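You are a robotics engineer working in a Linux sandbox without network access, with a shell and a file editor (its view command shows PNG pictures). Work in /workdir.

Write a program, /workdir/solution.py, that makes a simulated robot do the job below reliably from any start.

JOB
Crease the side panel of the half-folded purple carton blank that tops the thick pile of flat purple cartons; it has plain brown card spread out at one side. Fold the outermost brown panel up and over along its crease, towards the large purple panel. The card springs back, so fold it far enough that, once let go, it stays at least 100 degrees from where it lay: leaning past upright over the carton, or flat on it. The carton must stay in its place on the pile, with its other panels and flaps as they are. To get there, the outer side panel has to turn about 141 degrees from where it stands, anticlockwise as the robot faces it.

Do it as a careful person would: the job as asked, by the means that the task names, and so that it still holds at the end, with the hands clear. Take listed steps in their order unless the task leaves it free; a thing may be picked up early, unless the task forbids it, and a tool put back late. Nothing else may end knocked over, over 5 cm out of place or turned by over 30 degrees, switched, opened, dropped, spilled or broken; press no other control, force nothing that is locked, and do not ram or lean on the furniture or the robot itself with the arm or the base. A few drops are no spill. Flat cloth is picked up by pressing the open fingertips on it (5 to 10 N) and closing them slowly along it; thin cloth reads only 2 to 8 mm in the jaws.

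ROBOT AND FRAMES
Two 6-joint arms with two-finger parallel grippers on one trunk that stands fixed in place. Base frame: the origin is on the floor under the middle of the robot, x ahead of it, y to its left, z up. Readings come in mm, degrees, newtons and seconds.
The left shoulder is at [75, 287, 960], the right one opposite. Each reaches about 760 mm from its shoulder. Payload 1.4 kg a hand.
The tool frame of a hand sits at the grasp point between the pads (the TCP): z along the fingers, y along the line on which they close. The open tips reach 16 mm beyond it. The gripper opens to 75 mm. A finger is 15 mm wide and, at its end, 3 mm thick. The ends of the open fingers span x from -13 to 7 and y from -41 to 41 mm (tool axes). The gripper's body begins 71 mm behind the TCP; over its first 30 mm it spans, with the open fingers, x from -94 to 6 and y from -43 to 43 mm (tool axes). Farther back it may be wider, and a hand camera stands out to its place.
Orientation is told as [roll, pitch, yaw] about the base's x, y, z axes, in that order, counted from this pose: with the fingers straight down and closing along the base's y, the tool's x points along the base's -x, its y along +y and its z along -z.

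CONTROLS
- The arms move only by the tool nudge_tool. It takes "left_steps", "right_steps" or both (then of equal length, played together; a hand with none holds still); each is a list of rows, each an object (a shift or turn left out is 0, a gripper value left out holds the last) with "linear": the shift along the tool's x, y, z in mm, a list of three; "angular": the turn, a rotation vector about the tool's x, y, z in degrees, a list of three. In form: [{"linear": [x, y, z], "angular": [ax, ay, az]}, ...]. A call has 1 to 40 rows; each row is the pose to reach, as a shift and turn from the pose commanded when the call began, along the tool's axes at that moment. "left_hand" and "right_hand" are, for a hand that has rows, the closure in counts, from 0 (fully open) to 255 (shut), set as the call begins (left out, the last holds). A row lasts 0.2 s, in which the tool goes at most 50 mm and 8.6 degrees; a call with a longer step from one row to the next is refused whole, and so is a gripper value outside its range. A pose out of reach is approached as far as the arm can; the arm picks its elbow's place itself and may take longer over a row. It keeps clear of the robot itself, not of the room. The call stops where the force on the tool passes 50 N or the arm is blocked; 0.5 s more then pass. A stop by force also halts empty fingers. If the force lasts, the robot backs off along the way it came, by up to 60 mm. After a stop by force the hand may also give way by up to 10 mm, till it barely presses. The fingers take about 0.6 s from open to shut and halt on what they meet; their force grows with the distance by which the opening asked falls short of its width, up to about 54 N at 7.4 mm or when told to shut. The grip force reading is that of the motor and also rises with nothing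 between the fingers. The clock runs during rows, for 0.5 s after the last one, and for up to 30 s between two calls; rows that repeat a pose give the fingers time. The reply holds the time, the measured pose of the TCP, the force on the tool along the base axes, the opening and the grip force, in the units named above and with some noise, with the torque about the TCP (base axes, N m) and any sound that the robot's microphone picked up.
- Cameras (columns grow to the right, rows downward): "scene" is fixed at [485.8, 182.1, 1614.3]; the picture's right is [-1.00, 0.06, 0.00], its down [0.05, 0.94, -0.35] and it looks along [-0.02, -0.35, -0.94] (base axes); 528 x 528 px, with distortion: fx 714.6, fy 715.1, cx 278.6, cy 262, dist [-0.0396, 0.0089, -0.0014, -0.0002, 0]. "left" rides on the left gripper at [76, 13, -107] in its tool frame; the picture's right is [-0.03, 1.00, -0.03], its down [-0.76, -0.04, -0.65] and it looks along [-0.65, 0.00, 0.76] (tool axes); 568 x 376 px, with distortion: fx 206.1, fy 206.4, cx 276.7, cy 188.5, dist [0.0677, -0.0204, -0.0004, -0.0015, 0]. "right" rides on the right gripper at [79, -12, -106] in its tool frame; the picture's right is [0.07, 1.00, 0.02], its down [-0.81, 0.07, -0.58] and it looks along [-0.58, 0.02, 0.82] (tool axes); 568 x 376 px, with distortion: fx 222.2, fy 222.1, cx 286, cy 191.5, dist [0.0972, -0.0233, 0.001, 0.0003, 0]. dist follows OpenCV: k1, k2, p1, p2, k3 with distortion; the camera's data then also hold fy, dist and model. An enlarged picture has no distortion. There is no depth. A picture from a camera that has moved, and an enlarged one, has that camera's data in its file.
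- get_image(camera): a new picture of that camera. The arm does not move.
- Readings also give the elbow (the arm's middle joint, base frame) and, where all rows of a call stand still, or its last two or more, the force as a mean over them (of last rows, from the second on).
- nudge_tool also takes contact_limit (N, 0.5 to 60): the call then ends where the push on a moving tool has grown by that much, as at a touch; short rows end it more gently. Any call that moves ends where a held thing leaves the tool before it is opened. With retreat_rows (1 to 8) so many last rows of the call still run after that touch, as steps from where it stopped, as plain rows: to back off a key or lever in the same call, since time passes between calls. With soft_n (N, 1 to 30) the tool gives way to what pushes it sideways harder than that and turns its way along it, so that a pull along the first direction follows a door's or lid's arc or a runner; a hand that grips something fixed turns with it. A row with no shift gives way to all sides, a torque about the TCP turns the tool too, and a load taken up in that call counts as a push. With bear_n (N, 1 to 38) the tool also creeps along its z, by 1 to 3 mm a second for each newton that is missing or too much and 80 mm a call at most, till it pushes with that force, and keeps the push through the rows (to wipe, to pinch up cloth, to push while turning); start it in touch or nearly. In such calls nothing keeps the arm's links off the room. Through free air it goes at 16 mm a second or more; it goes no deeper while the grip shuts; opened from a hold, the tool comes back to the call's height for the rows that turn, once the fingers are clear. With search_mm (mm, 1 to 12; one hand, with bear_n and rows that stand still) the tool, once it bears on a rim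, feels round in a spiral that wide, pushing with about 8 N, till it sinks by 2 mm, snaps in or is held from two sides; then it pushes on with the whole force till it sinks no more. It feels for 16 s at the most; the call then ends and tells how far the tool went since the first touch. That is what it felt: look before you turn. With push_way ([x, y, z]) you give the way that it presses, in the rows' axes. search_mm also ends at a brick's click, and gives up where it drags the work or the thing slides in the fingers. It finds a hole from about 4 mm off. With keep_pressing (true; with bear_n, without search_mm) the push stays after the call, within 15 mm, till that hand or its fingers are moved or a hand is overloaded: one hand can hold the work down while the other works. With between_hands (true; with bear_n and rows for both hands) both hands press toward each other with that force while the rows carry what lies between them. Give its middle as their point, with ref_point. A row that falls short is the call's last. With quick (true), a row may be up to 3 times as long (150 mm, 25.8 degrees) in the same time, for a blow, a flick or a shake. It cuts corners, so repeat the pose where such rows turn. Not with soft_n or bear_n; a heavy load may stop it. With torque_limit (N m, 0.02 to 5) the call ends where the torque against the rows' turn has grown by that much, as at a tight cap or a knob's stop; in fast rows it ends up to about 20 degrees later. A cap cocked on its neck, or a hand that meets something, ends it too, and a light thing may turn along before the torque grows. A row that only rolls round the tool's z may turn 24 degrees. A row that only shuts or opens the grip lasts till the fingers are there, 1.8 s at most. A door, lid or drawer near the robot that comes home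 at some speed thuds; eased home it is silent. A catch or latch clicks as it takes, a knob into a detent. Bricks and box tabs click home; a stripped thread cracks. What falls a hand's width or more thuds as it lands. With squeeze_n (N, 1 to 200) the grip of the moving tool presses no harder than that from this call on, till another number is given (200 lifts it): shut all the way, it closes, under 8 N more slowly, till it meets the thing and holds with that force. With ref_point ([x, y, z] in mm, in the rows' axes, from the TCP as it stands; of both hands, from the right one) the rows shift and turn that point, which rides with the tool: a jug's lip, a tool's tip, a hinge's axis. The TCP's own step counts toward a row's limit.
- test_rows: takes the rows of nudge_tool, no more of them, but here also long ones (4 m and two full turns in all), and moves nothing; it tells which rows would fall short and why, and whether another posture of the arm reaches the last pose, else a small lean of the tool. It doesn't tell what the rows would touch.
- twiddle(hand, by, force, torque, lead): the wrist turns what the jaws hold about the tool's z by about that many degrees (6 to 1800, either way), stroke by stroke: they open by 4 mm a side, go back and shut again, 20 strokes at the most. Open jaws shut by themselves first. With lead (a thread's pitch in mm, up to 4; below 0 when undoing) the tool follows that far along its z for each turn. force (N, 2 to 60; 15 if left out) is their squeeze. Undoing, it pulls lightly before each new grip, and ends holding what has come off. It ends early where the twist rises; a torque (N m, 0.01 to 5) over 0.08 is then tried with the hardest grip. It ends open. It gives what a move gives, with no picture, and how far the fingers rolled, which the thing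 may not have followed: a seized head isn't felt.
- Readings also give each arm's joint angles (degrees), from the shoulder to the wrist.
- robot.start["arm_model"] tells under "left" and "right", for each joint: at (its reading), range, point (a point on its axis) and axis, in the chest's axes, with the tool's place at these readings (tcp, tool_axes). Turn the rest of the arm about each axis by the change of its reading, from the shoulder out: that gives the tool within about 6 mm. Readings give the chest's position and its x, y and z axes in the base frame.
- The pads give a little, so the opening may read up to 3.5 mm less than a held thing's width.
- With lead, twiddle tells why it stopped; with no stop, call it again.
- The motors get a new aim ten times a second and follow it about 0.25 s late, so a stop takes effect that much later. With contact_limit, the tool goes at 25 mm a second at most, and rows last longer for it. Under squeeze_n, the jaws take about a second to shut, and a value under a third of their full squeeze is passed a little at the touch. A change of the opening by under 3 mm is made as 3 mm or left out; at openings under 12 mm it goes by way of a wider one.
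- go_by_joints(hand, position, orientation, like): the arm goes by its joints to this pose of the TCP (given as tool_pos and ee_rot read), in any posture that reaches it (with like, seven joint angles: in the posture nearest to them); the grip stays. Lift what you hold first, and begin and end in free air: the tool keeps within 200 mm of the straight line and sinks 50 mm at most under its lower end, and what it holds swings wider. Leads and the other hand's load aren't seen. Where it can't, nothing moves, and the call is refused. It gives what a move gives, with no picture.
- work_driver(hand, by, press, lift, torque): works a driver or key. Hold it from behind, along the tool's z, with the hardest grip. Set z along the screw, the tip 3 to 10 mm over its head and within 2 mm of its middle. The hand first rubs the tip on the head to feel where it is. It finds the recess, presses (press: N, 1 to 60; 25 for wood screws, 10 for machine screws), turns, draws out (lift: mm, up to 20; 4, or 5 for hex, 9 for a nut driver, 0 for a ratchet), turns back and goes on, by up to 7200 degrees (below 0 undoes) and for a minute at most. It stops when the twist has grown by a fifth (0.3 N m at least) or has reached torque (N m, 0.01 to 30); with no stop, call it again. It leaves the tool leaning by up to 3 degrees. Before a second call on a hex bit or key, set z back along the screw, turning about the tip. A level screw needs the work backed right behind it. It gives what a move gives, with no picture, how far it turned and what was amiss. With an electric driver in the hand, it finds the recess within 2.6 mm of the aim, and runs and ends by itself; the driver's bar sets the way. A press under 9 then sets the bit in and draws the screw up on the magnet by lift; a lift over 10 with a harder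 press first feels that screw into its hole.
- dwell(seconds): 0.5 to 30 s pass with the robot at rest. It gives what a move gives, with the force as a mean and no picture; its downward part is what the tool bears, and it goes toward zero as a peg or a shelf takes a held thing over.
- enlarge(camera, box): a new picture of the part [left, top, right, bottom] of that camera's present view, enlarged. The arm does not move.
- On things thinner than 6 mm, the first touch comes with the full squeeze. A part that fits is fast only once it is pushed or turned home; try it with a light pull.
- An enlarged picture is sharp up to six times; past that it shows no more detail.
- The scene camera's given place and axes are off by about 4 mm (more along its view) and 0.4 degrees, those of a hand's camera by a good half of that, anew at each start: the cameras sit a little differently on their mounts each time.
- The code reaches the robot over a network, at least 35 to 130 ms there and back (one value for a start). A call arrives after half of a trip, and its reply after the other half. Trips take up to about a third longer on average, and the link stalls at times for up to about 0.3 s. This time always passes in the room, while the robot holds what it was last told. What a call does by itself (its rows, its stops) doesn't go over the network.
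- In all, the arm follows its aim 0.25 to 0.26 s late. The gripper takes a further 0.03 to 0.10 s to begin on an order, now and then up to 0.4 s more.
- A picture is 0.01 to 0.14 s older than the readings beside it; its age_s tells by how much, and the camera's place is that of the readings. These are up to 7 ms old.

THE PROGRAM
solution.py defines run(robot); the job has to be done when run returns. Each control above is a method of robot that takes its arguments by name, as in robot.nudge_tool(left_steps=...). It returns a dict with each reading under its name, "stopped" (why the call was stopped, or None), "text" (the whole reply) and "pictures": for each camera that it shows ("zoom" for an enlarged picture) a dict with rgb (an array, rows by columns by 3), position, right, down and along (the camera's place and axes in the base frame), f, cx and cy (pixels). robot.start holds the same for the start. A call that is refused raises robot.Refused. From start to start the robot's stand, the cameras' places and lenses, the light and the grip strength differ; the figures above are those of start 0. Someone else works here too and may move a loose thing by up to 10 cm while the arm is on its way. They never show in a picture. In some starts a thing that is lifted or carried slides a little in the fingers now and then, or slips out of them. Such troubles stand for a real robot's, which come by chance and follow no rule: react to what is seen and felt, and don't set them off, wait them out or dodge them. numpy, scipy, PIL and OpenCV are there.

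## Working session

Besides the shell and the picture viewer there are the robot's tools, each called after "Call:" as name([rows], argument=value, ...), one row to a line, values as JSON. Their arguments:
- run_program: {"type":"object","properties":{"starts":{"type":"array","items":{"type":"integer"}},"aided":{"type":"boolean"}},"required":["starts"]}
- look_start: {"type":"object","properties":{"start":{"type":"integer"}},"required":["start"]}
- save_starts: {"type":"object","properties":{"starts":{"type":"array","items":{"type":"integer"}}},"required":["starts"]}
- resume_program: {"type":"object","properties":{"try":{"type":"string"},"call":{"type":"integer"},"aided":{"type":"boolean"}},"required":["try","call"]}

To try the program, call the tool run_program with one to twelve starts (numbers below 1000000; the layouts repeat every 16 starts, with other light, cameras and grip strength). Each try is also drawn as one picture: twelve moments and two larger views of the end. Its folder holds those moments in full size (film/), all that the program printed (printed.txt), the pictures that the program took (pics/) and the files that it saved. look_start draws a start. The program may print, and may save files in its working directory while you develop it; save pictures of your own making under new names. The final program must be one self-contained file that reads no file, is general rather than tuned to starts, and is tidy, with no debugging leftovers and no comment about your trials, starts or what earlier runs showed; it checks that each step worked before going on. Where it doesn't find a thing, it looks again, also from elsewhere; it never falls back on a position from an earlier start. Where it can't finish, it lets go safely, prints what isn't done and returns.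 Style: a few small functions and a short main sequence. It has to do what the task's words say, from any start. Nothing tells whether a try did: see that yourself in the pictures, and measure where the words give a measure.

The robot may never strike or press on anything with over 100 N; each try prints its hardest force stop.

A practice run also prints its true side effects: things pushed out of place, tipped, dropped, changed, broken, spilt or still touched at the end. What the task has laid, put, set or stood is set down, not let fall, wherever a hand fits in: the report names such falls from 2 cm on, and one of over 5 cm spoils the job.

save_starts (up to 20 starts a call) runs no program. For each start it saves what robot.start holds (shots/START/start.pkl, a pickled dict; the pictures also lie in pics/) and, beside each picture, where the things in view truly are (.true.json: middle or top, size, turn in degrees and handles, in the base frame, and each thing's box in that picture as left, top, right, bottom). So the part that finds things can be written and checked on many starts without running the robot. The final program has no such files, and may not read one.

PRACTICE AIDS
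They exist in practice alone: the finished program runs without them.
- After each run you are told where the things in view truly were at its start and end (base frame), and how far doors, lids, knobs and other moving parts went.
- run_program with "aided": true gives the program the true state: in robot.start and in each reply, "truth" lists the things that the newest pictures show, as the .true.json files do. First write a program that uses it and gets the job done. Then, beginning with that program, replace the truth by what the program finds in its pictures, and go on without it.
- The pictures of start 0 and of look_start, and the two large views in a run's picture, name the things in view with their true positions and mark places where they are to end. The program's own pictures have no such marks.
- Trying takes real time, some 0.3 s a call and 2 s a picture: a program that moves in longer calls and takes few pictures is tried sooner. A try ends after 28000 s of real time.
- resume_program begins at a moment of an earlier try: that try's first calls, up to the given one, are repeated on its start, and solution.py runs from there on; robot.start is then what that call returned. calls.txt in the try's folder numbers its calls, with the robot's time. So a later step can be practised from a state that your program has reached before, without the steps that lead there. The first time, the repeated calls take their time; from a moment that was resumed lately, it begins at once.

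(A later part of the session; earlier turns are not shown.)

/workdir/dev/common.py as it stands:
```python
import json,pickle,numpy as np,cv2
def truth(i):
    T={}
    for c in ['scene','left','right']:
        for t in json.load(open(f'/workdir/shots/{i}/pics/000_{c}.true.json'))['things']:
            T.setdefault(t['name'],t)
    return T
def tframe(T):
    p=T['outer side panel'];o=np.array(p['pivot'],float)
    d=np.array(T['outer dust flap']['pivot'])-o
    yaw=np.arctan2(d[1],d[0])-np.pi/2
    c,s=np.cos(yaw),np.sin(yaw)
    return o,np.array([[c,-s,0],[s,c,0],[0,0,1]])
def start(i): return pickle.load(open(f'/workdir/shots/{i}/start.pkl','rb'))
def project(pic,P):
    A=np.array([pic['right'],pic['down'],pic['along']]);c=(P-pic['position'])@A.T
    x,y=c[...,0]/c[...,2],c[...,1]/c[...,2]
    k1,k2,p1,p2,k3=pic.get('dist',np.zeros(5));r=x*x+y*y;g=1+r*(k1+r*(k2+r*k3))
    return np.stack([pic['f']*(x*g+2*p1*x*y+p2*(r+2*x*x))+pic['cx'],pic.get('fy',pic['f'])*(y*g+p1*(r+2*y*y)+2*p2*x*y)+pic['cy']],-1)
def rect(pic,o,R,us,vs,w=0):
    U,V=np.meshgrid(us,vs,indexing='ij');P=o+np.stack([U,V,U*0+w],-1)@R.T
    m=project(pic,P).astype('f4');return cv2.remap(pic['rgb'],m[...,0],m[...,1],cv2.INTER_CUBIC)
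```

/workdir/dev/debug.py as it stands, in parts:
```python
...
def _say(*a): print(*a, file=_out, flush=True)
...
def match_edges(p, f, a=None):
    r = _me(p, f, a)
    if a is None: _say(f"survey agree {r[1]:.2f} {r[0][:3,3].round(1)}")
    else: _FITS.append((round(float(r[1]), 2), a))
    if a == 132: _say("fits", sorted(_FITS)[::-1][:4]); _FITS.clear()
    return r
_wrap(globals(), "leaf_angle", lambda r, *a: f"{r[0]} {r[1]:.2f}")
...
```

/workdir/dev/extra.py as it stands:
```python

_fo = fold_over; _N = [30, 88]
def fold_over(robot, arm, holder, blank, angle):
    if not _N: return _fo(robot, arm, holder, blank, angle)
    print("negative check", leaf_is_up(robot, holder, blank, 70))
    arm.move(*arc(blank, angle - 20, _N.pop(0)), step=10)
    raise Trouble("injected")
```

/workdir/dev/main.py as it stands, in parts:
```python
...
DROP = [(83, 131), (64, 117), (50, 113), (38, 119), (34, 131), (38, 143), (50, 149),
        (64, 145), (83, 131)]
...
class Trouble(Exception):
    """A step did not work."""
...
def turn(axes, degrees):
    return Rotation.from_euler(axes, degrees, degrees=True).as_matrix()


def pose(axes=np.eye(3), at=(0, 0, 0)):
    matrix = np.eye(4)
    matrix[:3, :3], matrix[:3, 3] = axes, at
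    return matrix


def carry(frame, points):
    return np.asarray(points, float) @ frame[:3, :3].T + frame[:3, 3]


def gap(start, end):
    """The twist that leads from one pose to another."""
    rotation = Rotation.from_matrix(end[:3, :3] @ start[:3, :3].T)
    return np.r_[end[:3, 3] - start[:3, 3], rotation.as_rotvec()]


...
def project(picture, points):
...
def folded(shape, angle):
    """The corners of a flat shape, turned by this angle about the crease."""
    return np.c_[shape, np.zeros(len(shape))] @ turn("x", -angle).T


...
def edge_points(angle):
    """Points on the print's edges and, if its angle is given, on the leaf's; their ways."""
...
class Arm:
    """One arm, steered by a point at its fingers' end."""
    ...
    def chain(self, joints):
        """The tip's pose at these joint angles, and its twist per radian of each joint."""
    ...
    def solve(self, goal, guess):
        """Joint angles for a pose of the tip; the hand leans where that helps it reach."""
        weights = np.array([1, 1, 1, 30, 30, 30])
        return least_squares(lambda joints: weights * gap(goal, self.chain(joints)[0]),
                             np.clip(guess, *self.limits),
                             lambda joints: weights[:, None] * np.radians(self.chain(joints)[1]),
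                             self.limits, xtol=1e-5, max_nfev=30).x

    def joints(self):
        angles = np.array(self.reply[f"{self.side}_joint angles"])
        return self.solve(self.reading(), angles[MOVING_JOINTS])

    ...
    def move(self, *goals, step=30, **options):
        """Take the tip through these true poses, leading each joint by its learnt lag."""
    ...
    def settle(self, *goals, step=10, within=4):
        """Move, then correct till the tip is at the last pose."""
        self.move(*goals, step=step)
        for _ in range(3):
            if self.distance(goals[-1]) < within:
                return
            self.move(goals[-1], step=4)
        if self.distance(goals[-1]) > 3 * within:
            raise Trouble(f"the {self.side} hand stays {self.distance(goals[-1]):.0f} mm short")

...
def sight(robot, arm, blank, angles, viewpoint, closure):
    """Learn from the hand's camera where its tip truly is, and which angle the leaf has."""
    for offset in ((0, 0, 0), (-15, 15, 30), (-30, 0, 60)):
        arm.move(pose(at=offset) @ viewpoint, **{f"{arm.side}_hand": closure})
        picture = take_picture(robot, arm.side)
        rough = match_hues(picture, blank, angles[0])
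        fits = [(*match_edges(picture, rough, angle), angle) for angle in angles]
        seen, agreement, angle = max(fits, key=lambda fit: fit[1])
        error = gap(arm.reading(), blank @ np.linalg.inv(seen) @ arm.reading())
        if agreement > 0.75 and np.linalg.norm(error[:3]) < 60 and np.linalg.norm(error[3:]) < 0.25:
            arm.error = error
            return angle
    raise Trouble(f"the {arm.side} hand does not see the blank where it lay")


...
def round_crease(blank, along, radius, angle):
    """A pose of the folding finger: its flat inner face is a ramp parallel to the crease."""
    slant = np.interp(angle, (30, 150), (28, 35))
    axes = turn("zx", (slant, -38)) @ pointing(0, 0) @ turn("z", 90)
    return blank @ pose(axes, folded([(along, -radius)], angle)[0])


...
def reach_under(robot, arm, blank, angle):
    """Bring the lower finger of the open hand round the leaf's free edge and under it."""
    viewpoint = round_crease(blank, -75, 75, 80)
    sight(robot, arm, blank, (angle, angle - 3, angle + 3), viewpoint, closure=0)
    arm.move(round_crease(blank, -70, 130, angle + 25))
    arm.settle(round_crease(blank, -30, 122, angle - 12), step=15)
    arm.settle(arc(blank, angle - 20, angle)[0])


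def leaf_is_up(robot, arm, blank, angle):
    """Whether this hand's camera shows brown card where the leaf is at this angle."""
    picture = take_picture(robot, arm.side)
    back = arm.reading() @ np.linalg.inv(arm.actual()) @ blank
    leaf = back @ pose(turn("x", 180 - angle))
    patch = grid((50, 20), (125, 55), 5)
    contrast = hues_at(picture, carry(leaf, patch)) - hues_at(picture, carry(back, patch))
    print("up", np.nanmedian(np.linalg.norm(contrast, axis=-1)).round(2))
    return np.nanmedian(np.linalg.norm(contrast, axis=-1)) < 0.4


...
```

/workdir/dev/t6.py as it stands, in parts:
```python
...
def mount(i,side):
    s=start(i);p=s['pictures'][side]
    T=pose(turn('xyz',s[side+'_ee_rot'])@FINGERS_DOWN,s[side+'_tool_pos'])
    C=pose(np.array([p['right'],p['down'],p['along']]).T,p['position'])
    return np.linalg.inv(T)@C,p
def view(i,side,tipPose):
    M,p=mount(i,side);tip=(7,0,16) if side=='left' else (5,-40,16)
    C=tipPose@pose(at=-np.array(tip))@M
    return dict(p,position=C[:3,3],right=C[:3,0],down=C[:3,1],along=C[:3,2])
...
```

```bash
cd /workdir && for d in runs/00[789]_* runs/013_start25; do echo $d $(grep -m1 -E "agree" $d/out.txt | cut -c1-50) $(grep "press right 2.5" $d/out.txt | tail -1| cut -c17-60) $(grep "press left 6" $d/out.txt | tail -1| cut -c14-50); done; cd dev; cat > t7.py <<'E'
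from t6 import *
F=np.array([(7,-38,16),(-13,-41,16),(6,-62,-40),(-50,-62,-50),(6,-30,-70),(-60,-30,-70),(6,-62,-70)],float)
def vis(v,V,P):
    m=project(v,P);h,w=v['rgb'].shape[:2];ok=((m>4)&(m<[w-4,h-4])).all(-1)
    T=V@pose(at=(-5,40,-16))
    for sg in(1,-1):
        H=cv2.convexHull(np.float32(project(v,carry(T,F*[1,sg,1]))))
        ok&=np.array([cv2.pointPolygonTest(H,tuple(map(float,q)),True)<-3 for q in m])
    return ok.mean()*100
n=len(edge_points(None)[0])
V0=round_crease(np.eye(4),-75,75,80);print(V0[:3,3])
for off,t in [((0,0,0),0),((0,0,0),10),((0,0,0),15),((0,25,0),10),((0,40,0),15),((0,30,0),0),((0,50,0),0),((-30,30,0),0),((-40,40,10),0),((-80,50,30),0),((-60,40,40),10),((-30,40,30),20)]:
    V=pose(at=off)@V0@pose(turn('y',t));R=[]
    for i in range(0,60):
        v=view(i,'right',V);R.append([vis(v,V,edge_points(None)[0]),vis(v,V,folded(DROP,0))]+[vis(v,V,edge_points(a)[0][n:]) for a in(0,45,90)])
    print(off,t,v['position'],np.min(R,0),np.median(R,0))
E
python3 t7.py
```

```text
runs/007_start0 match_edges agree 1.00 [555.1 -38.6 800.9] (0.0s) sank 0.4 at [576.2 5.2 804.2] F [1.3, 1.5, sank 0.9 at [602.9 141.2 801.1] F [3.
runs/007_start1 match_edges agree 1.00 [653. 98.6 806.6] (0.0s) sank 0.4 at [671.6 147.4 811.9] F [1.8, 1.5, sank 1.0 at [674.3 282. 804.9] F [-9
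runs/008_start14 match_edges agree 1.00 [604.5 81.6 803.5] (0.0s) sank 0.4 at [623. 129.7 807.1] F [-1.5, -1. sank 0.1 at [642.6 261.5 809.1] F [-7
runs/008_start3 match_edges agree 1.00 [564.1 -18.2 783.6] (0.0s) sank 0.2 at [589.2 28.1 787.7] F [1.5, 0.6, sank 0.2 at [624.1 153.9 786.6] F [5.
runs/009_start15 match_edges agree 1.00 [624.2 79. 794.6] (0.0s) sank 0.8 at [639.6 126.4 795.6] F [0.3, -0.2 sank 0.5 at [651.1 258.5 796.3] F [1.
runs/009_start2 match_edges agree 1.00 [643.2 98.9 793.1] (0.0s) sank 1.2 at [659.6 147. 797.3] F [-4.2, -2. sank 1.3 at [671. 279.4 793.2] F [3.
runs/009_start6 match_edges agree 1.00 [596.4 -43.5 799.9] (0.0s) sank 0.4 at [620.7 1.4 803.1] F [1.4, 0.2, sank 0.8 at [657.8 129.1 801.7] F [0.
runs/009_start8 match_edges agree 1.00 [561.4 49.2 791.7] (0.0s) sank 0.3 at [580.2 96.4 793.1] F [-1.3, -0. sank 0.8 at [600.3 230.6 793.3] F [-0
runs/013_start25 survey agree 1.00 [570. 11. 799.7] sank 1.3 at [584. 54.3 793.8] F [1.2, 0.3, sank 0.7 at [605.8 192.1 797.1] F [3.
[-75. -13.  74.]
(0, 0, 0) 0 [-221.    8.   94.] [  0.   0. 100.  47. 100.] [ 19.  94. 100.  51. 100.]
(0, 0, 0) 10 [-219.  -12.  110.] [ 7. 44. 70. 36. 96.] [ 45. 100. 100.  41. 100.]
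(0, 0, 0) 15 [-217.  -22.  118.] [ 19. 100.  57.  30.  90.] [ 51. 100.  69.  35.  94.]
(0, 25, 0) 10 [-219.   13.  110.] [18. 89. 63. 30. 84.] [ 49. 100.  87.  36.  87.]
(0, 40, 0) 15 [-217.   18.  118.] [ 37. 100.  42.  26.  59.] [ 59. 100.  62.  30.  69.]
(0, 30, 0) 0 [-221.   38.   94.] [ 3. 11. 91. 42. 90.] [ 34. 100. 100.  46.  95.]
(0, 50, 0) 0 [-221.   58.   94.] [ 8. 56. 83. 38. 72.] [ 43. 100. 100.  44.  77.]
(-30, 30, 0) 0 [-251.   38.   94.] [  7.  56. 100.  37.  91.] [ 45. 100. 100.  42.  96.]
(-40, 40, 10) 0 [-261.   48.  104.] [ 10.  67. 100.  40.  79.] [ 47. 100. 100.  46.  89.]
(-80, 50, 30) 0 [-301.   58.  124.] [ 19. 100. 100.  44.  60.] [ 52. 100. 100.  56.  75.]
(-60, 40, 40) 10 [-279.   28.  150.] [ 36. 100.  95.  41.  43.] [ 61. 100. 100.  52.  59.]
(-30, 40, 30) 20 [-244.    9.  155.] [ 49. 100.  49.  31.  32.] [ 76. 100.  70.  37.  48.]
```

```bash
cd /workdir && python3 - <<'E'
s=open('dev/main.py').read()
def rep(a,b):
    global s
    assert s.count(a)==1,(s.count(a),a)
    s=s.replace(a,b)
rep('''    for offset in ((0, 0, 0), (-15, 15, 30), (-30, 0, 60)):
        arm.move(pose(at=offset) @ viewpoint, **{f"{arm.side}_hand": closure})
''','''    for _ in range(3):
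        arm.move(viewpoint, **{f"{arm.side}_hand": closure})
''')
rep('''            return angle
    raise Trouble(f"the {arm.side} hand does not see''','''            return angle
        viewpoint = pose(at=(-20, 8, 18)) @ viewpoint @ pose(turn("y", 5))
    raise Trouble(f"the {arm.side} hand does not see''')
rep("viewpoint = round_crease(blank, -75, 75, 80)",'viewpoint = round_crease(blank, -95, 80, 98) @ pose(turn("y", 5))')
rep("round_crease(blank, -70, 130, angle + 25)","round_crease(blank, -70, 130, max(angle - 12, 25))")
rep("axis=-1)) < 0.4","axis=-1)) < 0.3")
open('dev/main.py','w').write(s)
d=open('dev/debug.py').read()
d=d.replace('''    if a == 132: _say("fits", sorted(_FITS)[::-1][:4]); _FITS.clear()
''','''    if a == 132 or (len(_FITS) == 3 and _FITS[1][1] < _FITS[0][1]): _say("fits", sorted(_FITS)[::-1][:3]); _FITS.clear()
''')
open('dev/debug.py','w').write(d)
E
cat > dev/fake.py <<'E'
import sys,types,time
from common import truth,tframe,start
from main import *
np.set_printoptions(suppress=True,precision=0,linewidth=200)
for i in (0,1,2,3,6,9,15):
    o,R=tframe(truth(i));B=pose(R,o);rb=types.SimpleNamespace(start=start(i))
    a=Arm(rb,'right',(5,-40,16));q=a.joints();s=str(i)
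    g=round_crease(B, -95, 80, 98) @ pose(turn("y", 5))
    for k in range(3):
        q=a.solve(g,a.solve(g,q));e=gap(g,a.chain(q)[0]);s+=f' | {q} {np.linalg.norm(e[:3]):.1f}mm {np.degrees(np.linalg.norm(e[3:])):.1f}d'
        g=pose(at=(-20, 8, 18)) @ g @ pose(turn("y", 5))
    print(s)
print(a.limits)
E
cd dev && python3 fake.py; cd ..; sed -i 's/_N = \[30, 88\]/_N = [88]/' dev/extra.py; cat dev/main.py dev/debug.py dev/extra.py > solution.py
```

```text
0 | [ 35.  17. 134. -40.  98.  61.] 0.0mm 0.0d | [ 36.  11. 134. -31.  94.  62.] 0.0mm 0.0d | [ 36.   7. 132. -22.  90.  62.] 0.0mm 0.0d
1 | [ 38.  42.  90. -20.  95.  60.] 0.0mm 0.0d | [ 39.  39.  89. -13.  91.  60.] 0.0mm 0.0d | [39. 36. 86. -6. 87. 61.] 0.0mm 0.0d
2 | [ 40.  42.  93. -22.  97.  61.] 0.0mm 0.0d | [ 40.  38.  92. -16.  93.  61.] 0.0mm 0.0d | [41. 36. 90. -9. 89. 61.] 0.0mm 0.0d
3 | [ 39.  23. 127. -38. 105.  64.] 0.0mm 0.0d | [ 40.  18. 127. -30. 101.  65.] 0.0mm 0.0d | [ 40.  13. 125. -22.  97.  66.] 0.0mm 0.0d
6 | [ 33.  24. 123. -35. 100.  62.] 0.0mm 0.0d | [ 34.  18. 123. -27.  96.  63.] 0.0mm 0.0d | [ 34.  14. 122. -19.  92.  63.] 0.0mm 0.0d
9 | [ 38.  22. 124. -34.  97.  61.] 0.0mm 0.0d | [ 38.  17. 123. -26.  93.  61.] 0.0mm 0.0d | [ 39.  13. 121. -18.  89.  62.] 0.0mm 0.0d
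15 | [ 39.  38.  99. -26.  96.  60.] 0.0mm 0.0d | [ 39.  34.  99. -19.  92.  61.] 0.0mm 0.0d | [ 40.  31.  97. -11.  88.  61.] 0.0mm 0.0d
[[-145.  -85.   23.  -85.    5. -115.]
 [ 170.  115.  172.   85.  175.  115.]]
```

Call:
run_program(starts=[56,32])

```text
start 56: the program ran to its end; ended at 114 s after 48 calls; force stops 0; side effects: none; picture: runs/014_start56/film.png
truly, at the start (base frame, mm): outer side panel middle [607.0, 1.0, 799.0], turned to -0.5 degrees (shut 0.0, open 180.0); outer dust flap middle [535.0, 2.0, 799.0], turned to -0.0 degrees (shut 0.0, open 90.0); tuck flap middle [463.0, 264.0, 800.0], turned to -0.0 degrees (shut 0.0, open 90.0); lid panel middle [523.0, 262.0, 800.0], turned to 0.4 degrees (shut 0.0, open -90.0); glue tab middle [611.0, 135.0, 800.0], turned to -0.0 degrees (shut 0.0, open 90.0); carton blank middle [612.0, 165.0, 800.0], turned -92.0 degrees; glue tub middle [663.0, -94.0, 797.0], turned -125.0 degrees; glued carton middle [584.0, 213.0, 798.0], turned -92.0 degrees
truly, at the end (base frame, mm): outer side panel middle [610.0, 73.0, 840.0], turned to 121.6 degrees (shut 0.0, open 180.0); tuck flap middle [463.0, 264.0, 800.0], turned to 0.1 degrees (shut 0.0, open 90.0); tuck flap middle [555.0, -431.0, 862.0], turned to 0.0 degrees (shut 0.0, open 90.0); tuck flap middle [556.0, -429.0, 861.0], turned to 0.0 degrees (shut 0.0, open 90.0); lid panel middle [523.0, 263.0, 800.0], turned to 0.1 degrees (shut 0.0, open -90.0); lid panel middle [614.0, -439.0, 863.0], turned to 0.5 degrees (shut 0.0, open -90.0); lid panel middle [615.0, -437.0, 861.0], turned to 0.2 degrees (shut 0.0, open -90.0); front panel middle [615.0, 260.0, 800.0], turned to 180.0 degrees (shut 180.0, open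 0.0); glued carton middle [584.0, 214.0, 798.0], turned -91.0 degrees; glued carton middle [585.0, 220.0, 796.0], turned -92.0 degrees; rag middle [623.0, -258.0, 762.0], its own corners [[573.0, -240.0, 762.0], [592.0, -317.0, 762.0], [681.0, -279.0, 762.0], [656.0, -216.0, 762.0]], 100% lying open; glued carton middle [588.0, 224.0, 791.0], turned -93.0 degrees; glued carton middle [587.0, 216.0, 793.0], turned -91.0 degrees; glued carton middle [589.0, 227.0, 786.0], turned -92.0 degrees; glued carton middle [592.0, 217.0, 788.0], turned -91.0 degrees; glued carton middle [593.0, 231.0, 781.0], turned -93.0 degrees
truly, parts that move: outer side panel turns from 0 (shut) to 180 (open) degrees: -0.5 at the start, -1.8 to 180.1 on the way, 121.6 at the end; outer dust flap turns from 0 (shut) to 90 (open) degrees: -0 at the start, -0 to -0 on the way, -0 at the end; tuck flap turns from 0 (shut) to 90 (open) degrees: -0 at the start, -0 to 0.1 on the way, 0.1 at the end; lid panel turns from 0 (shut) to -90 (open) degrees: 0.4 at the start, 0.1 to 0.4 on the way, 0.1 at the end; glue tab turns from 0 (shut) to 90 (open) degrees: -0 at the start, -0.3 to -0 on the way, -0.3 at the end; front panel turns from 180 (shut) to 0 (open) degrees: 180 at the start, 180 to 180.1 on the way, 180 at the end; tuck flap turns from 0 (shut) to 90 (open) degrees: 0 at the start, 0 to 0 on the way, 0 at the end; tuck flap turns from 0 (shut) to 90 (open) degrees: 0 at the start, 0 to 0 on the way, 0 at the end
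up 0.44
negative check False
Fold broken off: injected.
up 0.06
Folded: the panel stays at 120 degrees.

start 32: the program ran to its end; ended at 112 s after 47 calls; force stops 0; side effects: none; picture: runs/014_start32/film.png
truly, at the start (base frame, mm): outer side panel middle [595.0, -93.0, 794.0], turned to -0.5 degrees (shut 0.0, open 180.0); tuck flap middle [463.0, 176.0, 795.0], turned to -0.0 degrees (shut 0.0, open 90.0); lid panel middle [522.0, 172.0, 795.0], turned to 0.4 degrees (shut 0.0, open -90.0); outer dust flap middle [523.0, -88.0, 794.0], turned to -0.0 degrees (shut 0.0, open 90.0); carton blank middle [607.0, 71.0, 795.0], turned -94.0 degrees; glue tab middle [605.0, 41.0, 796.0], turned to -0.0 degrees (shut 0.0, open 90.0); front panel middle [615.0, 164.0, 796.0], turned to 180.0 degrees (shut 180.0, open 0.0); glued carton middle [581.0, 121.0, 793.0], turned -94.0 degrees; glued carton middle [582.0, 126.0, 791.0], turned -95.0 degrees; glued carton middle [584.0, 122.0, 789.0], turned -94.0 degrees; glued carton middle [586.0, 131.0, 786.0], turned -95.0 degrees; glued carton middle [587.0, 134.0, 781.0], turned -95.0 degrees; glued carton middle [589.0, 123.0, 784.0], turned -93.0 degrees; glued carton middle [595.0, 126.0, 779.0], turned -93.0 degrees; glued carton middle [596.0, 139.0, 770.0], turned -96.0 degrees; glued carton middle [600.0, 129.0, 774.0], turned -92.0 degrees
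truly, at the end (base frame, mm): outer side panel middle [600.0, -22.0, 836.0], turned to 121.7 degrees (shut 0.0, open 180.0); tuck flap middle [587.0, -455.0, 858.0], turned to 0.0 degrees (shut 0.0, open 90.0); tuck flap middle [589.0, -455.0, 856.0], turned to 0.0 degrees (shut 0.0, open 90.0); tuck flap middle [462.0, 177.0, 795.0], turned to 0.0 degrees (shut 0.0, open 90.0); lid panel middle [522.0, 172.0, 795.0], turned to 0.1 degrees (shut 0.0, open -90.0); rag middle [600.0, -353.0, 757.0], its own corners [[551.0, -332.0, 757.0], [567.0, -410.0, 757.0], [657.0, -376.0, 757.0], [635.0, -312.0, 757.0]], 100% lying open; lid panel middle [635.0, -492.0, 858.0], turned to 0.5 degrees (shut 0.0, open -90.0); lid panel middle [637.0, -491.0, 857.0], turned to 0.2 degrees (shut 0.0, open -90.0); glue tub middle [621.0, -202.0, 792.0], turned -45.0 degrees; rag middle [638.0, -366.0, 760.0], its own corners [[592.0, -320.0, 758.0], [570.0, -407.0, 758.0], [722.0, -410.0, 757.0], [706.0, -308.0, 772.0]], 100% lying open; outer dust flap middle [552.0, -634.0, 860.0], turned to 0.0 degrees (shut 0.0, open 90.0); outer dust flap middle [554.0, -633.0, 858.0], turned to 0.0 degrees (shut 0.0, open 90.0); outer dust flap middle [528.0, -16.0, 837.0], turned to -0.0 degrees (shut 0.0, open 90.0); front panel middle [614.0, 165.0, 795.0], turned to 180.0 degrees (shut 180.0, open 0.0); glued carton middle [582.0, 126.0, 791.0], turned -95.0 degrees; glued carton middle [581.0, 121.0, 793.0], turned -94.0 degrees
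truly, parts that move: outer side panel turns from 0 (shut) to 180 (open) degrees: -0.5 at the start, -0.8 to 180.1 on the way, 121.7 at the end; tuck flap turns from 0 (shut) to 90 (open) degrees: -0 at the start, -0 to -0 on the way, 0 at the end; lid panel turns from 0 (shut) to -90 (open) degrees: 0.4 at the start, 0.1 to 0.4 on the way, 0.1 at the end; outer dust flap turns from 0 (shut) to 90 (open) degrees: -0 at the start, -0 to -0 on the way, -0 at the end; glue tab turns from 0 (shut) to 90 (open) degrees: -0 at the start, -0.2 to -0 on the way, -0.2 at the end; front panel turns from 180 (shut) to 0 (open) degrees: 180 at the start, 180 to 180 on the way, 180 at the end; tuck flap turns from 0 (shut) to 90 (open) degrees: -0 at the start, -0 to -0 on the way, 0 at the end; tuck flap turns from 0 (shut) to 90 (open) degrees: 0 at the start, 0 to 0 on the way, 0 at the end
up 0.65
negative check False
Fold broken off: injected.
up 0.05
Folded: the panel stays at 121 degrees.
```

```bash
cd /workdir && for s in 56 32; do grep -E "fits|sight|survey|leaf_angle|press right 2.5" runs/014_start$s/out.txt | cut -c1-90; echo; done; cat > dev/extra.py <<'E'

_tp = take_picture
def take_picture(robot, camera):
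    p = _tp(robot, camera)
    if camera == "scene": p["lab"] = np.float32(np.random.default_rng(0).normal(size=p["lab"].shape))
    return p
E
cat dev/main.py dev/debug.py dev/extra.py > solution.py
```

```text
survey agree 1.00 [563.4  46.6 805.4]
leaf_angle 0 0.92 (0.3s)
fits [(0.99, 0), (0.91, 3), (0.81, 6)]
sight left angle 0 error [-1.4  9.2  0.4] [ 2.5  2.5 -1.7] (3.0s)
fits [(0.94, 0), (0.9, -3), (0.86, 3)]
sight right angle 0 error [  4.4  -9.6 -10.7] [-4.2  1.1 -0.9] (0.9s)
survey agree 1.00 [565.2  47.8 803.4]
leaf_angle 95 0.89 (0.3s)
fits [(0.99, 96), (0.95, 99), (0.89, 93)]
sight left angle 96 error [-1.1  9.1 -2.8] [ 2.9  2.1 -1.5] (2.8s)
fits [(0.83, 96), (0.81, 99), (0.71, 93)]
sight right angle 96 error [  6.5  -9.4 -15.1] [-3.6  1.1 -0.9] (1.1s)
press right 2.5 sank 15.5 at [580.9  91.3 799.7] F [-2.8, -1.6, 2.1] (0.0s)
press right 2.5 sank 0.9 at [580.4  91.5 798.8] F [0.5, 0.1, 2.5] (0.0s)
survey agree 1.00 [565.4  48.  803.4]
leaf_angle 120 0.90 (0.3s)

survey agree 1.00 [553.1 -43.9 795.7]
leaf_angle 1 0.90 (0.3s)
fits [(0.98, 0), (0.9, 3), (0.79, 9)]
sight left angle 0 error [-3.8 -1.   4. ] [-0.2 -1.   2.6] (2.6s)
fits [(0.89, 0), (0.87, -3), (0.79, 3)]
sight right angle 0 error [ 6.4 -7.1 -6.8] [-3.3 -0.1  3.6] (0.9s)
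survey agree 1.00 [553.1 -43.8 795.2]
leaf_angle 91 0.81 (0.3s)
fits [(1.0, 90), (0.95, 93), (0.94, 87)]
sight left angle 90 error [-3.5 -1.2  2.7] [ 0.2 -1.   2.7] (2.8s)
fits [(0.77, 87), (0.73, 90), (0.62, 93)]
sight right angle 87 error [ -0.9 -10.2  -7.7] [-2.1 -0.   3.5] (1.1s)
press right 2.5 sank 5.7 at [574.9   0.8 797.6] F [1.5, 1.6, 1.5] (0.0s)
press right 2.5 sank 0.7 at [574.9   0.2 797. ] F [-0.9, -0.4, 3.6] (0.0s)
survey agree 1.00 [553.  -43.3 795.5]
leaf_angle 121 0.80 (0.3s)
```

Call:
run_program(starts=[33,35])

```text
start 33: the program ran to its end; ended at 91 s after 36 calls; force stops 0; side effects: none; picture: runs/015_start33/film.png
truly, at the start (base frame, mm): outer side panel middle [700.0, 46.0, 807.0], turned to -0.5 degrees (shut 0.0, open 180.0); tuck flap middle [538.0, 298.0, 808.0], turned to -0.0 degrees (shut 0.0, open 90.0); lid panel middle [598.0, 301.0, 809.0], turned to 0.4 degrees (shut 0.0, open -90.0); outer dust flap middle [629.0, 43.0, 807.0], turned to -0.0 degrees (shut 0.0, open 90.0); glue tab middle [695.0, 181.0, 809.0], turned to -0.0 degrees (shut 0.0, open 90.0); carton blank middle [694.0, 210.0, 808.0], turned -88.0 degrees
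truly, at the end (base frame, mm): outer side panel middle [698.0, 118.0, 849.0], turned to 121.4 degrees (shut 0.0, open 180.0); tuck flap middle [538.0, 298.0, 809.0], turned to 0.0 degrees (shut 0.0, open 90.0); lid panel middle [598.0, 301.0, 809.0], turned to 0.1 degrees (shut 0.0, open -90.0); front panel middle [690.0, 305.0, 808.0], turned to 180.0 degrees (shut 180.0, open 0.0); outer dust flap middle [626.0, 115.0, 850.0], turned to -0.0 degrees (shut 0.0, open 90.0); glued carton middle [662.0, 257.0, 806.0], turned -87.0 degrees; glued carton middle [663.0, 263.0, 804.0], turned -88.0 degrees; glued carton middle [666.0, 268.0, 799.0], turned -89.0 degrees; glued carton middle [643.0, 266.0, 771.0], turned -125.0 degrees; glued carton middle [665.0, 259.0, 801.0], turned -87.0 degrees; glued carton middle [666.0, 271.0, 794.0], turned -88.0 degrees; glued carton middle [643.0, 256.0, 773.0], turned -121.0 degrees; glued carton middle [665.0, 285.0, 783.0], turned -89.0 degrees; glued carton middle [670.0, 261.0, 797.0], turned -87.0 degrees; glued carton middle [670.0, 275.0, 790.0], turned -89.0 degrees; glued carton middle [669.0, 286.0, 778.0], turned -92.0 degrees
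truly, parts that move: outer side panel turns from 0 (shut) to 180 (open) degrees: -0.5 at the start, -0.8 to 180.1 on the way, 121.4 at the end; tuck flap turns from 0 (shut) to 90 (open) degrees: -0 at the start, -0 to -0 on the way, 0 at the end; lid panel turns from 0 (shut) to -90 (open) degrees: 0.4 at the start, 0.1 to 0.4 on the way, 0.1 at the end; outer dust flap turns from 0 (shut) to 90 (open) degrees: -0 at the start, -0 to -0 on the way, -0 at the end; glue tab turns from 0 (shut) to 90 (open) degrees: -0 at the start, -0.2 to -0 on the way, -0.2 at the end; front panel turns from 180 (shut) to 0 (open) degrees: 180 at the start, 180 to 180 on the way, 180 at the end; tuck flap turns from 0 (shut) to 90 (open) degrees: -0 at the start, -0 to -0 on the way, -0 at the end; tuck flap turns from 0 (shut) to 90 (open) degrees: 0 at the start, 0 to 0 on the way, 0 at the end
up 0.03
Folded: the panel stays at 118 degrees.

start 35: the program ran to its end; ended at 86 s after 35 calls; force stops 0; side effects: none; picture: runs/015_start35/film.png
truly, at the start (base frame, mm): outer side panel middle [603.0, -71.0, 789.0], turned to -0.5 degrees (shut 0.0, open 180.0); outer dust flap middle [532.0, -62.0, 789.0], turned to -0.0 degrees (shut 0.0, open 90.0); tuck flap middle [488.0, 206.0, 790.0], turned to -0.0 degrees (shut 0.0, open 90.0); glue tub middle [596.0, -219.0, 786.0], turned -58.0 degrees; lid panel middle [547.0, 198.0, 790.0], turned to 0.4 degrees (shut 0.0, open -90.0); rag middle [592.0, -326.0, 752.0], its own corners [[543.0, -303.0, 752.0], [556.0, -382.0, 752.0], [647.0, -352.0, 752.0], [628.0, -287.0, 752.0]], 100% lying open; outer bottom flap middle [670.0, -74.0, 789.0], turned to -0.0 degrees (shut 0.0, open 90.0);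 glue tab middle [622.0, 62.0, 790.0], turned to -0.0 degrees (shut 0.0, open 90.0); carton blank middle [626.0, 92.0, 790.0], turned -98.0 degrees; rag middle [628.0, -341.0, 755.0], its own corners [[585.0, -293.0, 753.0], [559.0, -379.0, 753.0], [711.0, -389.0, 752.0], [700.0, -286.0, 766.0]], 100% lying open; coin middle [687.0, -197.0, 756.0], turned 34.0 degrees
truly, at the end (base frame, mm): outer side panel middle [613.0, -1.0, 830.0], turned to 121.5 degrees (shut 0.0, open 180.0); tuck flap middle [514.0, -515.0, 851.0], turned to 0.0 degrees (shut 0.0, open 90.0); tuck flap middle [514.0, -517.0, 852.0], turned to 0.0 degrees (shut 0.0, open 90.0); tuck flap middle [487.0, 205.0, 790.0], turned to 0.0 degrees (shut 0.0, open 90.0); lid panel middle [571.0, -494.0, 851.0], turned to 0.2 degrees (shut 0.0, open -90.0); lid panel middle [570.0, -496.0, 853.0], turned to 0.5 degrees (shut 0.0, open -90.0); lid panel middle [547.0, 197.0, 790.0], turned to 0.1 degrees (shut 0.0, open -90.0); glue tub middle [596.0, -219.0, 786.0], turned -58.0 degrees; rag middle [592.0, -326.0, 752.0], its own corners [[543.0, -303.0, 752.0], [556.0, -382.0, 752.0], [647.0, -352.0, 752.0], [628.0, -287.0, 752.0]], 100% lying open; front panel middle [658.0, -466.0, 853.0], turned to 180.0 degrees (shut 180.0, open 90.0); front panel middle [658.0, -464.0, 851.0], turned to 180.0 degrees (shut 180.0, open 90.0); rag middle [628.0, -341.0, 755.0], its own corners [[585.0, -293.0, 753.0], [559.0, -379.0, 753.0], [711.0, -389.0, 752.0], [700.0, -286.0, 766.0]], 100% lying open; glued carton middle [641.0, -517.0, 847.0], turned -71.0 degrees; glued carton middle [642.0, -514.0, 842.0], turned -71.0 degrees; glued carton middle [645.0, -518.0, 849.0], turned -71.0 degrees; front panel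 middle [638.0, 184.0, 790.0], turned to 180.0 degrees (shut 180.0, open 0.0)
truly, parts that move: outer side panel turns from 0 (shut) to 180 (open) degrees: -0.5 at the start, -0.8 to 180.1 on the way, 121.5 at the end; outer dust flap turns from 0 (shut) to 90 (open) degrees: -0 at the start, -0 to -0 on the way, -0 at the end; tuck flap turns from 0 (shut) to 90 (open) degrees: -0 at the start, -0 to -0 on the way, 0 at the end; lid panel turns from 0 (shut) to -90 (open) degrees: 0.4 at the start, 0.1 to 0.4 on the way, 0.1 at the end; outer bottom flap turns from 0 (shut) to 90 (open) degrees: -0 at the start, -0 to -0 on the way, -0 at the end; glue tab turns from 0 (shut) to 90 (open) degrees: -0 at the start, -0.3 to -0 on the way, -0.3 at the end; front panel turns from 180 (shut) to 0 (open) degrees: 180 at the start, 180 to 180 on the way, 180 at the end; tuck flap turns from 0 (shut) to 90 (open) degrees: 0 at the start, 0 to 0 on the way, 0 at the end
up 0.03
Folded: the panel stays at 122 degrees.
```

```bash
cd /workdir && for s in 33 35; do grep -E "sight|survey|leaf_angle" runs/015_start$s/out.txt | cut -c1-90; echo; done; cat > dev/extra.py <<'E'

_sv = survey; _si = sight; _M = [1]
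def survey(robot, arms, last=None, *a):
    f, ang = _sv(robot, arms, last, *a)
    return (pose(at=(70, -65, 0)) @ f if last is None else f), ang
def sight(robot, arm, *a, **k):
    r = _si(robot, arm, *a, **k)
    if arm.side == "right" and _M: _M.pop(); arm.error[2] -= 40
    return r
E
cat dev/main.py dev/debug.py dev/extra.py > solution.py
```

```text
survey agree 0.10 [ 456.6 -341.7  895.1]
leaf_angle 0 0.02 (0.3s)
survey agree 1.00 [663.2  76.7 807.2]
leaf_angle 0 0.87 (0.3s)
sight left angle 0 error [  4.7 -11.1  -2.2] [0.7 1.1 0.4] (2.4s)
sight right angle 0 error [ 17.2 -24.1 -18.7] [-4.2  1.7  0.3] (1.0s)
survey agree 0.06 [587.6  76.6 811.5]
leaf_angle 74 0.01 (0.3s)
survey agree 1.00 [663.6  76.1 807.8]
leaf_angle 118 0.84 (0.3s)

survey agree 0.10 [ 717.4 -431.4  629. ]
leaf_angle 0 0.02 (0.3s)
survey agree 1.00 [557.  -17.9 769.9]
leaf_angle 0 0.93 (0.3s)
sight left angle 0 error [-12.8   1.1  -8.4] [-0.6 -2.8  0.2] (2.2s)
sight right angle 0 error [  0.2  -9.1 -34.6] [-4.7  1.7  0.6] (0.9s)
survey agree 0.07 [674.4 -54.9 815.4]
leaf_angle 142 0.02 (0.3s)
survey agree 1.00 [557.4 -18.7 769.4]
leaf_angle 122 0.91 (0.3s)
```

Call:
run_program(starts=[20,23])

```text
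start 20: the program ran to its end; ended at 145 s after 59 calls; force stops 0; side effects: none; picture: runs/016_start20/film.png
truly, at the start (base frame, mm): outer side panel middle [661.0, -26.0, 791.0], turned to -0.5 degrees (shut 0.0, open 180.0); tuck flap middle [506.0, 230.0, 791.0], turned to -0.0 degrees (shut 0.0, open 90.0); lid panel middle [565.0, 231.0, 792.0], turned to 0.4 degrees (shut 0.0, open -90.0); outer dust flap middle [590.0, -28.0, 791.0], turned to -0.0 degrees (shut 0.0, open 90.0); glue tab middle [659.0, 108.0, 792.0], turned to -0.0 degrees (shut 0.0, open 90.0); carton blank middle [659.0, 138.0, 791.0], turned -89.0 degrees; glued carton middle [628.0, 185.0, 790.0], turned -89.0 degrees; front panel middle [658.0, 232.0, 792.0], turned to 180.0 degrees (shut 180.0, open 0.0); glued carton middle [629.0, 191.0, 787.0], turned -90.0 degrees; glued carton middle [631.0, 187.0, 785.0], turned -89.0 degrees; glued carton middle [632.0, 196.0, 783.0], turned -90.0 degrees; glued carton middle [636.0, 189.0, 780.0], turned -88.0 degrees; glued carton middle [633.0, 199.0, 778.0], turned -90.0 degrees; glued carton middle [637.0, 203.0, 773.0], turned -90.0 degrees; glued carton middle [641.0, 192.0, 775.0], turned -88.0 degrees; glued carton middle [641.0, 205.0, 766.0], turned -90.0 degrees
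truly, at the end (base frame, mm): outer side panel middle [660.0, 44.0, 832.0], turned to 121.5 degrees (shut 0.0, open 180.0); tuck flap middle [505.0, 229.0, 792.0], turned to 0.1 degrees (shut 0.0, open 90.0); lid panel middle [565.0, 230.0, 792.0], turned to 0.1 degrees (shut 0.0, open -90.0); tuck flap middle [678.0, -454.0, 854.0], turned to 0.0 degrees (shut 0.0, open 90.0); front panel middle [657.0, 231.0, 792.0], turned to 180.0 degrees (shut 180.0, open 0.0); glued carton middle [629.0, 190.0, 787.0], turned -90.0 degrees; glued carton middle [628.0, 185.0, 790.0], turned -89.0 degrees; glued carton middle [632.0, 195.0, 783.0], turned -90.0 degrees; glued carton middle [631.0, 187.0, 785.0], turned -89.0 degrees; glued carton middle [633.0, 198.0, 778.0], turned -90.0 degrees; glued carton middle [637.0, 203.0, 773.0], turned -90.0 degrees; glued carton middle [636.0, 188.0, 780.0], turned -88.0 degrees; rag middle [690.0, -284.0, 754.0], its own corners [[639.0, -268.0, 754.0], [663.0, -344.0, 754.0], [749.0, -302.0, 754.0], [721.0, -241.0, 754.0]], 100% lying open; glued carton middle [641.0, 191.0, 775.0], turned -88.0 degrees; glued carton middle [643.0, 206.0, 768.0], turned -90.0 degrees; glued carton middle [641.0, 205.0, 766.0], turned -90.0 degrees
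truly, parts that move: outer side panel turns from 0 (shut) to 180 (open) degrees: -0.5 at the start, -1.5 to 180.1 on the way, 121.5 at the end; tuck flap turns from 0 (shut) to 90 (open) degrees: -0 at the start, -0 to 0.1 on the way, 0.1 at the end; lid panel turns from 0 (shut) to -90 (open) degrees: 0.4 at the start, 0.1 to 0.4 on the way, 0.1 at the end; outer dust flap turns from 0 (shut) to 90 (open) degrees: -0 at the start, -0.1 to -0 on the way, -0 at the end; glue tab turns from 0 (shut) to 90 (open) degrees: -0 at the start, -0.2 to -0 on the way, -0.2 at the end; front panel turns from 180 (shut) to 0 (open) degrees: 180 at the start, 180 to 180 on the way, 180 at the end; tuck flap turns from 0 (shut) to 90 (open) degrees: -0 at the start, -0 to -0 on the way, -0 at the end; lid panel turns from 0 (shut) to -90 (open) degrees: 0.4 at the start, 0.4 to 0.4 on the way, 0.4 at the end
Fold broken off: the left hand does not see the blank where it lay.
The carton seems to have shifted by 96 mm.
up 0.44
Fold broken off: the panel did not come up with the finger.
up 0.02
Folded: the panel stays at 121 degrees.

start 23: the program ran to its end; ended at 144 s after 58 calls; force stops 0; side effects: none; picture: runs/016_start23/film.png
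truly, at the start (base frame, mm): outer side panel middle [645.0, -20.0, 789.0], turned to -0.5 degrees (shut 0.0, open 180.0); tuck flap middle [515.0, 249.0, 789.0], turned to -0.0 degrees (shut 0.0, open 90.0); lid panel middle [574.0, 245.0, 789.0], turned to 0.4 degrees (shut 0.0, open -90.0); outer dust flap middle [574.0, -15.0, 789.0], turned to -0.0 degrees (shut 0.0, open 90.0); glue tab middle [656.0, 114.0, 790.0], turned to -0.0 degrees (shut 0.0, open 90.0); carton blank middle [659.0, 143.0, 789.0], turned -95.0 degrees; glued carton middle [633.0, 193.0, 787.0], turned -94.0 degrees; glued carton middle [634.0, 199.0, 785.0], turned -95.0 degrees; front panel middle [666.0, 237.0, 790.0], turned to 180.0 degrees (shut 180.0, open 0.0); glued carton middle [636.0, 195.0, 783.0], turned -94.0 degrees; tuck flap middle [622.0, -383.0, 852.0], turned to 0.0 degrees (shut 0.0, open 90.0); glued carton middle [638.0, 204.0, 780.0], turned -95.0 degrees; tuck flap middle [624.0, -382.0, 851.0], turned to 0.0 degrees (shut 0.0, open 90.0); glued carton middle [641.0, 196.0, 778.0], turned -94.0 degrees; glued carton middle [639.0, 206.0, 776.0], turned -95.0 degrees; glue tub middle [689.0, -147.0, 786.0], turned -120.0 degrees
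truly, at the end (base frame, mm): outer side panel middle [653.0, 51.0, 830.0], turned to 121.6 degrees (shut 0.0, open 180.0); tuck flap middle [515.0, 249.0, 789.0], turned to 0.1 degrees (shut 0.0, open 90.0); tuck flap middle [622.0, -383.0, 852.0], turned to 0.0 degrees (shut 0.0, open 90.0); tuck flap middle [624.0, -382.0, 851.0], turned to 0.0 degrees (shut 0.0, open 90.0); lid panel middle [574.0, 245.0, 789.0], turned to 0.1 degrees (shut 0.0, open -90.0); lid panel middle [674.0, -412.0, 852.0], turned to 0.5 degrees (shut 0.0, open -90.0); lid panel middle [676.0, -411.0, 851.0], turned to 0.2 degrees (shut 0.0, open -90.0); outer dust flap middle [611.0, -565.0, 854.0], turned to 0.0 degrees (shut 0.0, open 90.0); rag middle [650.0, -280.0, 751.0], its own corners [[600.0, -259.0, 751.0], [617.0, -337.0, 751.0], [707.0, -303.0, 751.0], [685.0, -240.0, 751.0]], 100% lying open; front panel middle [666.0, 238.0, 790.0], turned to 180.0 degrees (shut 180.0, open 0.0); rag middle [687.0, -293.0, 754.0], its own corners [[642.0, -247.0, 752.0], [620.0, -334.0, 752.0], [772.0, -337.0, 751.0], [756.0, -235.0, 766.0]], 100% lying open; glued carton middle [633.0, 194.0, 787.0], turned -94.0 degrees; glued carton middle [635.0, 199.0, 785.0], turned -95.0 degrees; outer dust flap middle [581.0, 57.0, 831.0], turned to -0.0 degrees (shut 0.0, open 90.0); glued carton middle [638.0, 204.0, 780.0], turned -95.0 degrees; glued carton middle [636.0, 196.0, 783.0], turned -94.0 degrees
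truly, parts that move: outer side panel turns from 0 (shut) to 180 (open) degrees: -0.5 at the start, -1.5 to 180.1 on the way, 121.6 at the end; tuck flap turns from 0 (shut) to 90 (open) degrees: -0 at the start, -0 to -0 on the way, 0 at the end; lid panel turns from 0 (shut) to -90 (open) degrees: 0.4 at the start, 0.1 to 0.4 on the way, 0.1 at the end; outer dust flap turns from 0 (shut) to 90 (open) degrees: -0 at the start, -0.1 to -0 on the way, -0 at the end; glue tab turns from 0 (shut) to 90 (open) degrees: -0 at the start, -0.3 to -0 on the way, -0.3 at the end; front panel turns from 180 (shut) to 0 (open) degrees: 180 at the start, 180 to 180.1 on the way, 180 at the end; tuck flap turns from 0 (shut) to 90 (open) degrees: 0 at the start, 0 to 0 on the way, 0 at the end; tuck flap turns from 0 (shut) to 90 (open) degrees: 0 at the start, 0 to 0 on the way, 0 at the end
Fold broken off: the left hand does not see the blank where it lay.
The carton seems to have shifted by 95 mm.
up 0.33
Fold broken off: the panel did not come up with the finger.
up 0.02
Folded: the panel stays at 121 degrees.
```

```bash
cd /workdir && cat dev/main.py dev/debug.py > solution.py && cat > dev/stats.py <<'E'
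import sys,glob,re
for d in sorted(glob.glob(f'/workdir/runs/{sys.argv[1]}_*')):
    L=open(d+'/out.txt').read().splitlines()
    num=lambda l:[float(x) for x in re.findall(r'-?\d+\.?\d*',l)]
    sv=[num(l) for l in L if l.startswith('survey')];z=sv[0][3]
    la=[num(l)[:2] for l in L if l.startswith('leaf_angle')]
    ft=[num(l)[:2] for l in L if l.startswith('fits')]
    pl=[(num(l)[1],round(num(l)[4]-z,1)) for l in L if l.startswith('press left 6')]
    pr=[(num(l)[1],round(num(l)[4]-z,1)) for l in L if l.startswith('press right 2.5')]
    print(d[-4:],[s[0] for s in sv],la,ft,'L',pl,'R',pr,'moves',sum(l.startswith('move') for l in L),'shift',round(((sv[0][1]-sv[-1][1])**2+(sv[0][2]-sv[-1][2])**2)**.5,1))
E
```

```text
(no output)
```

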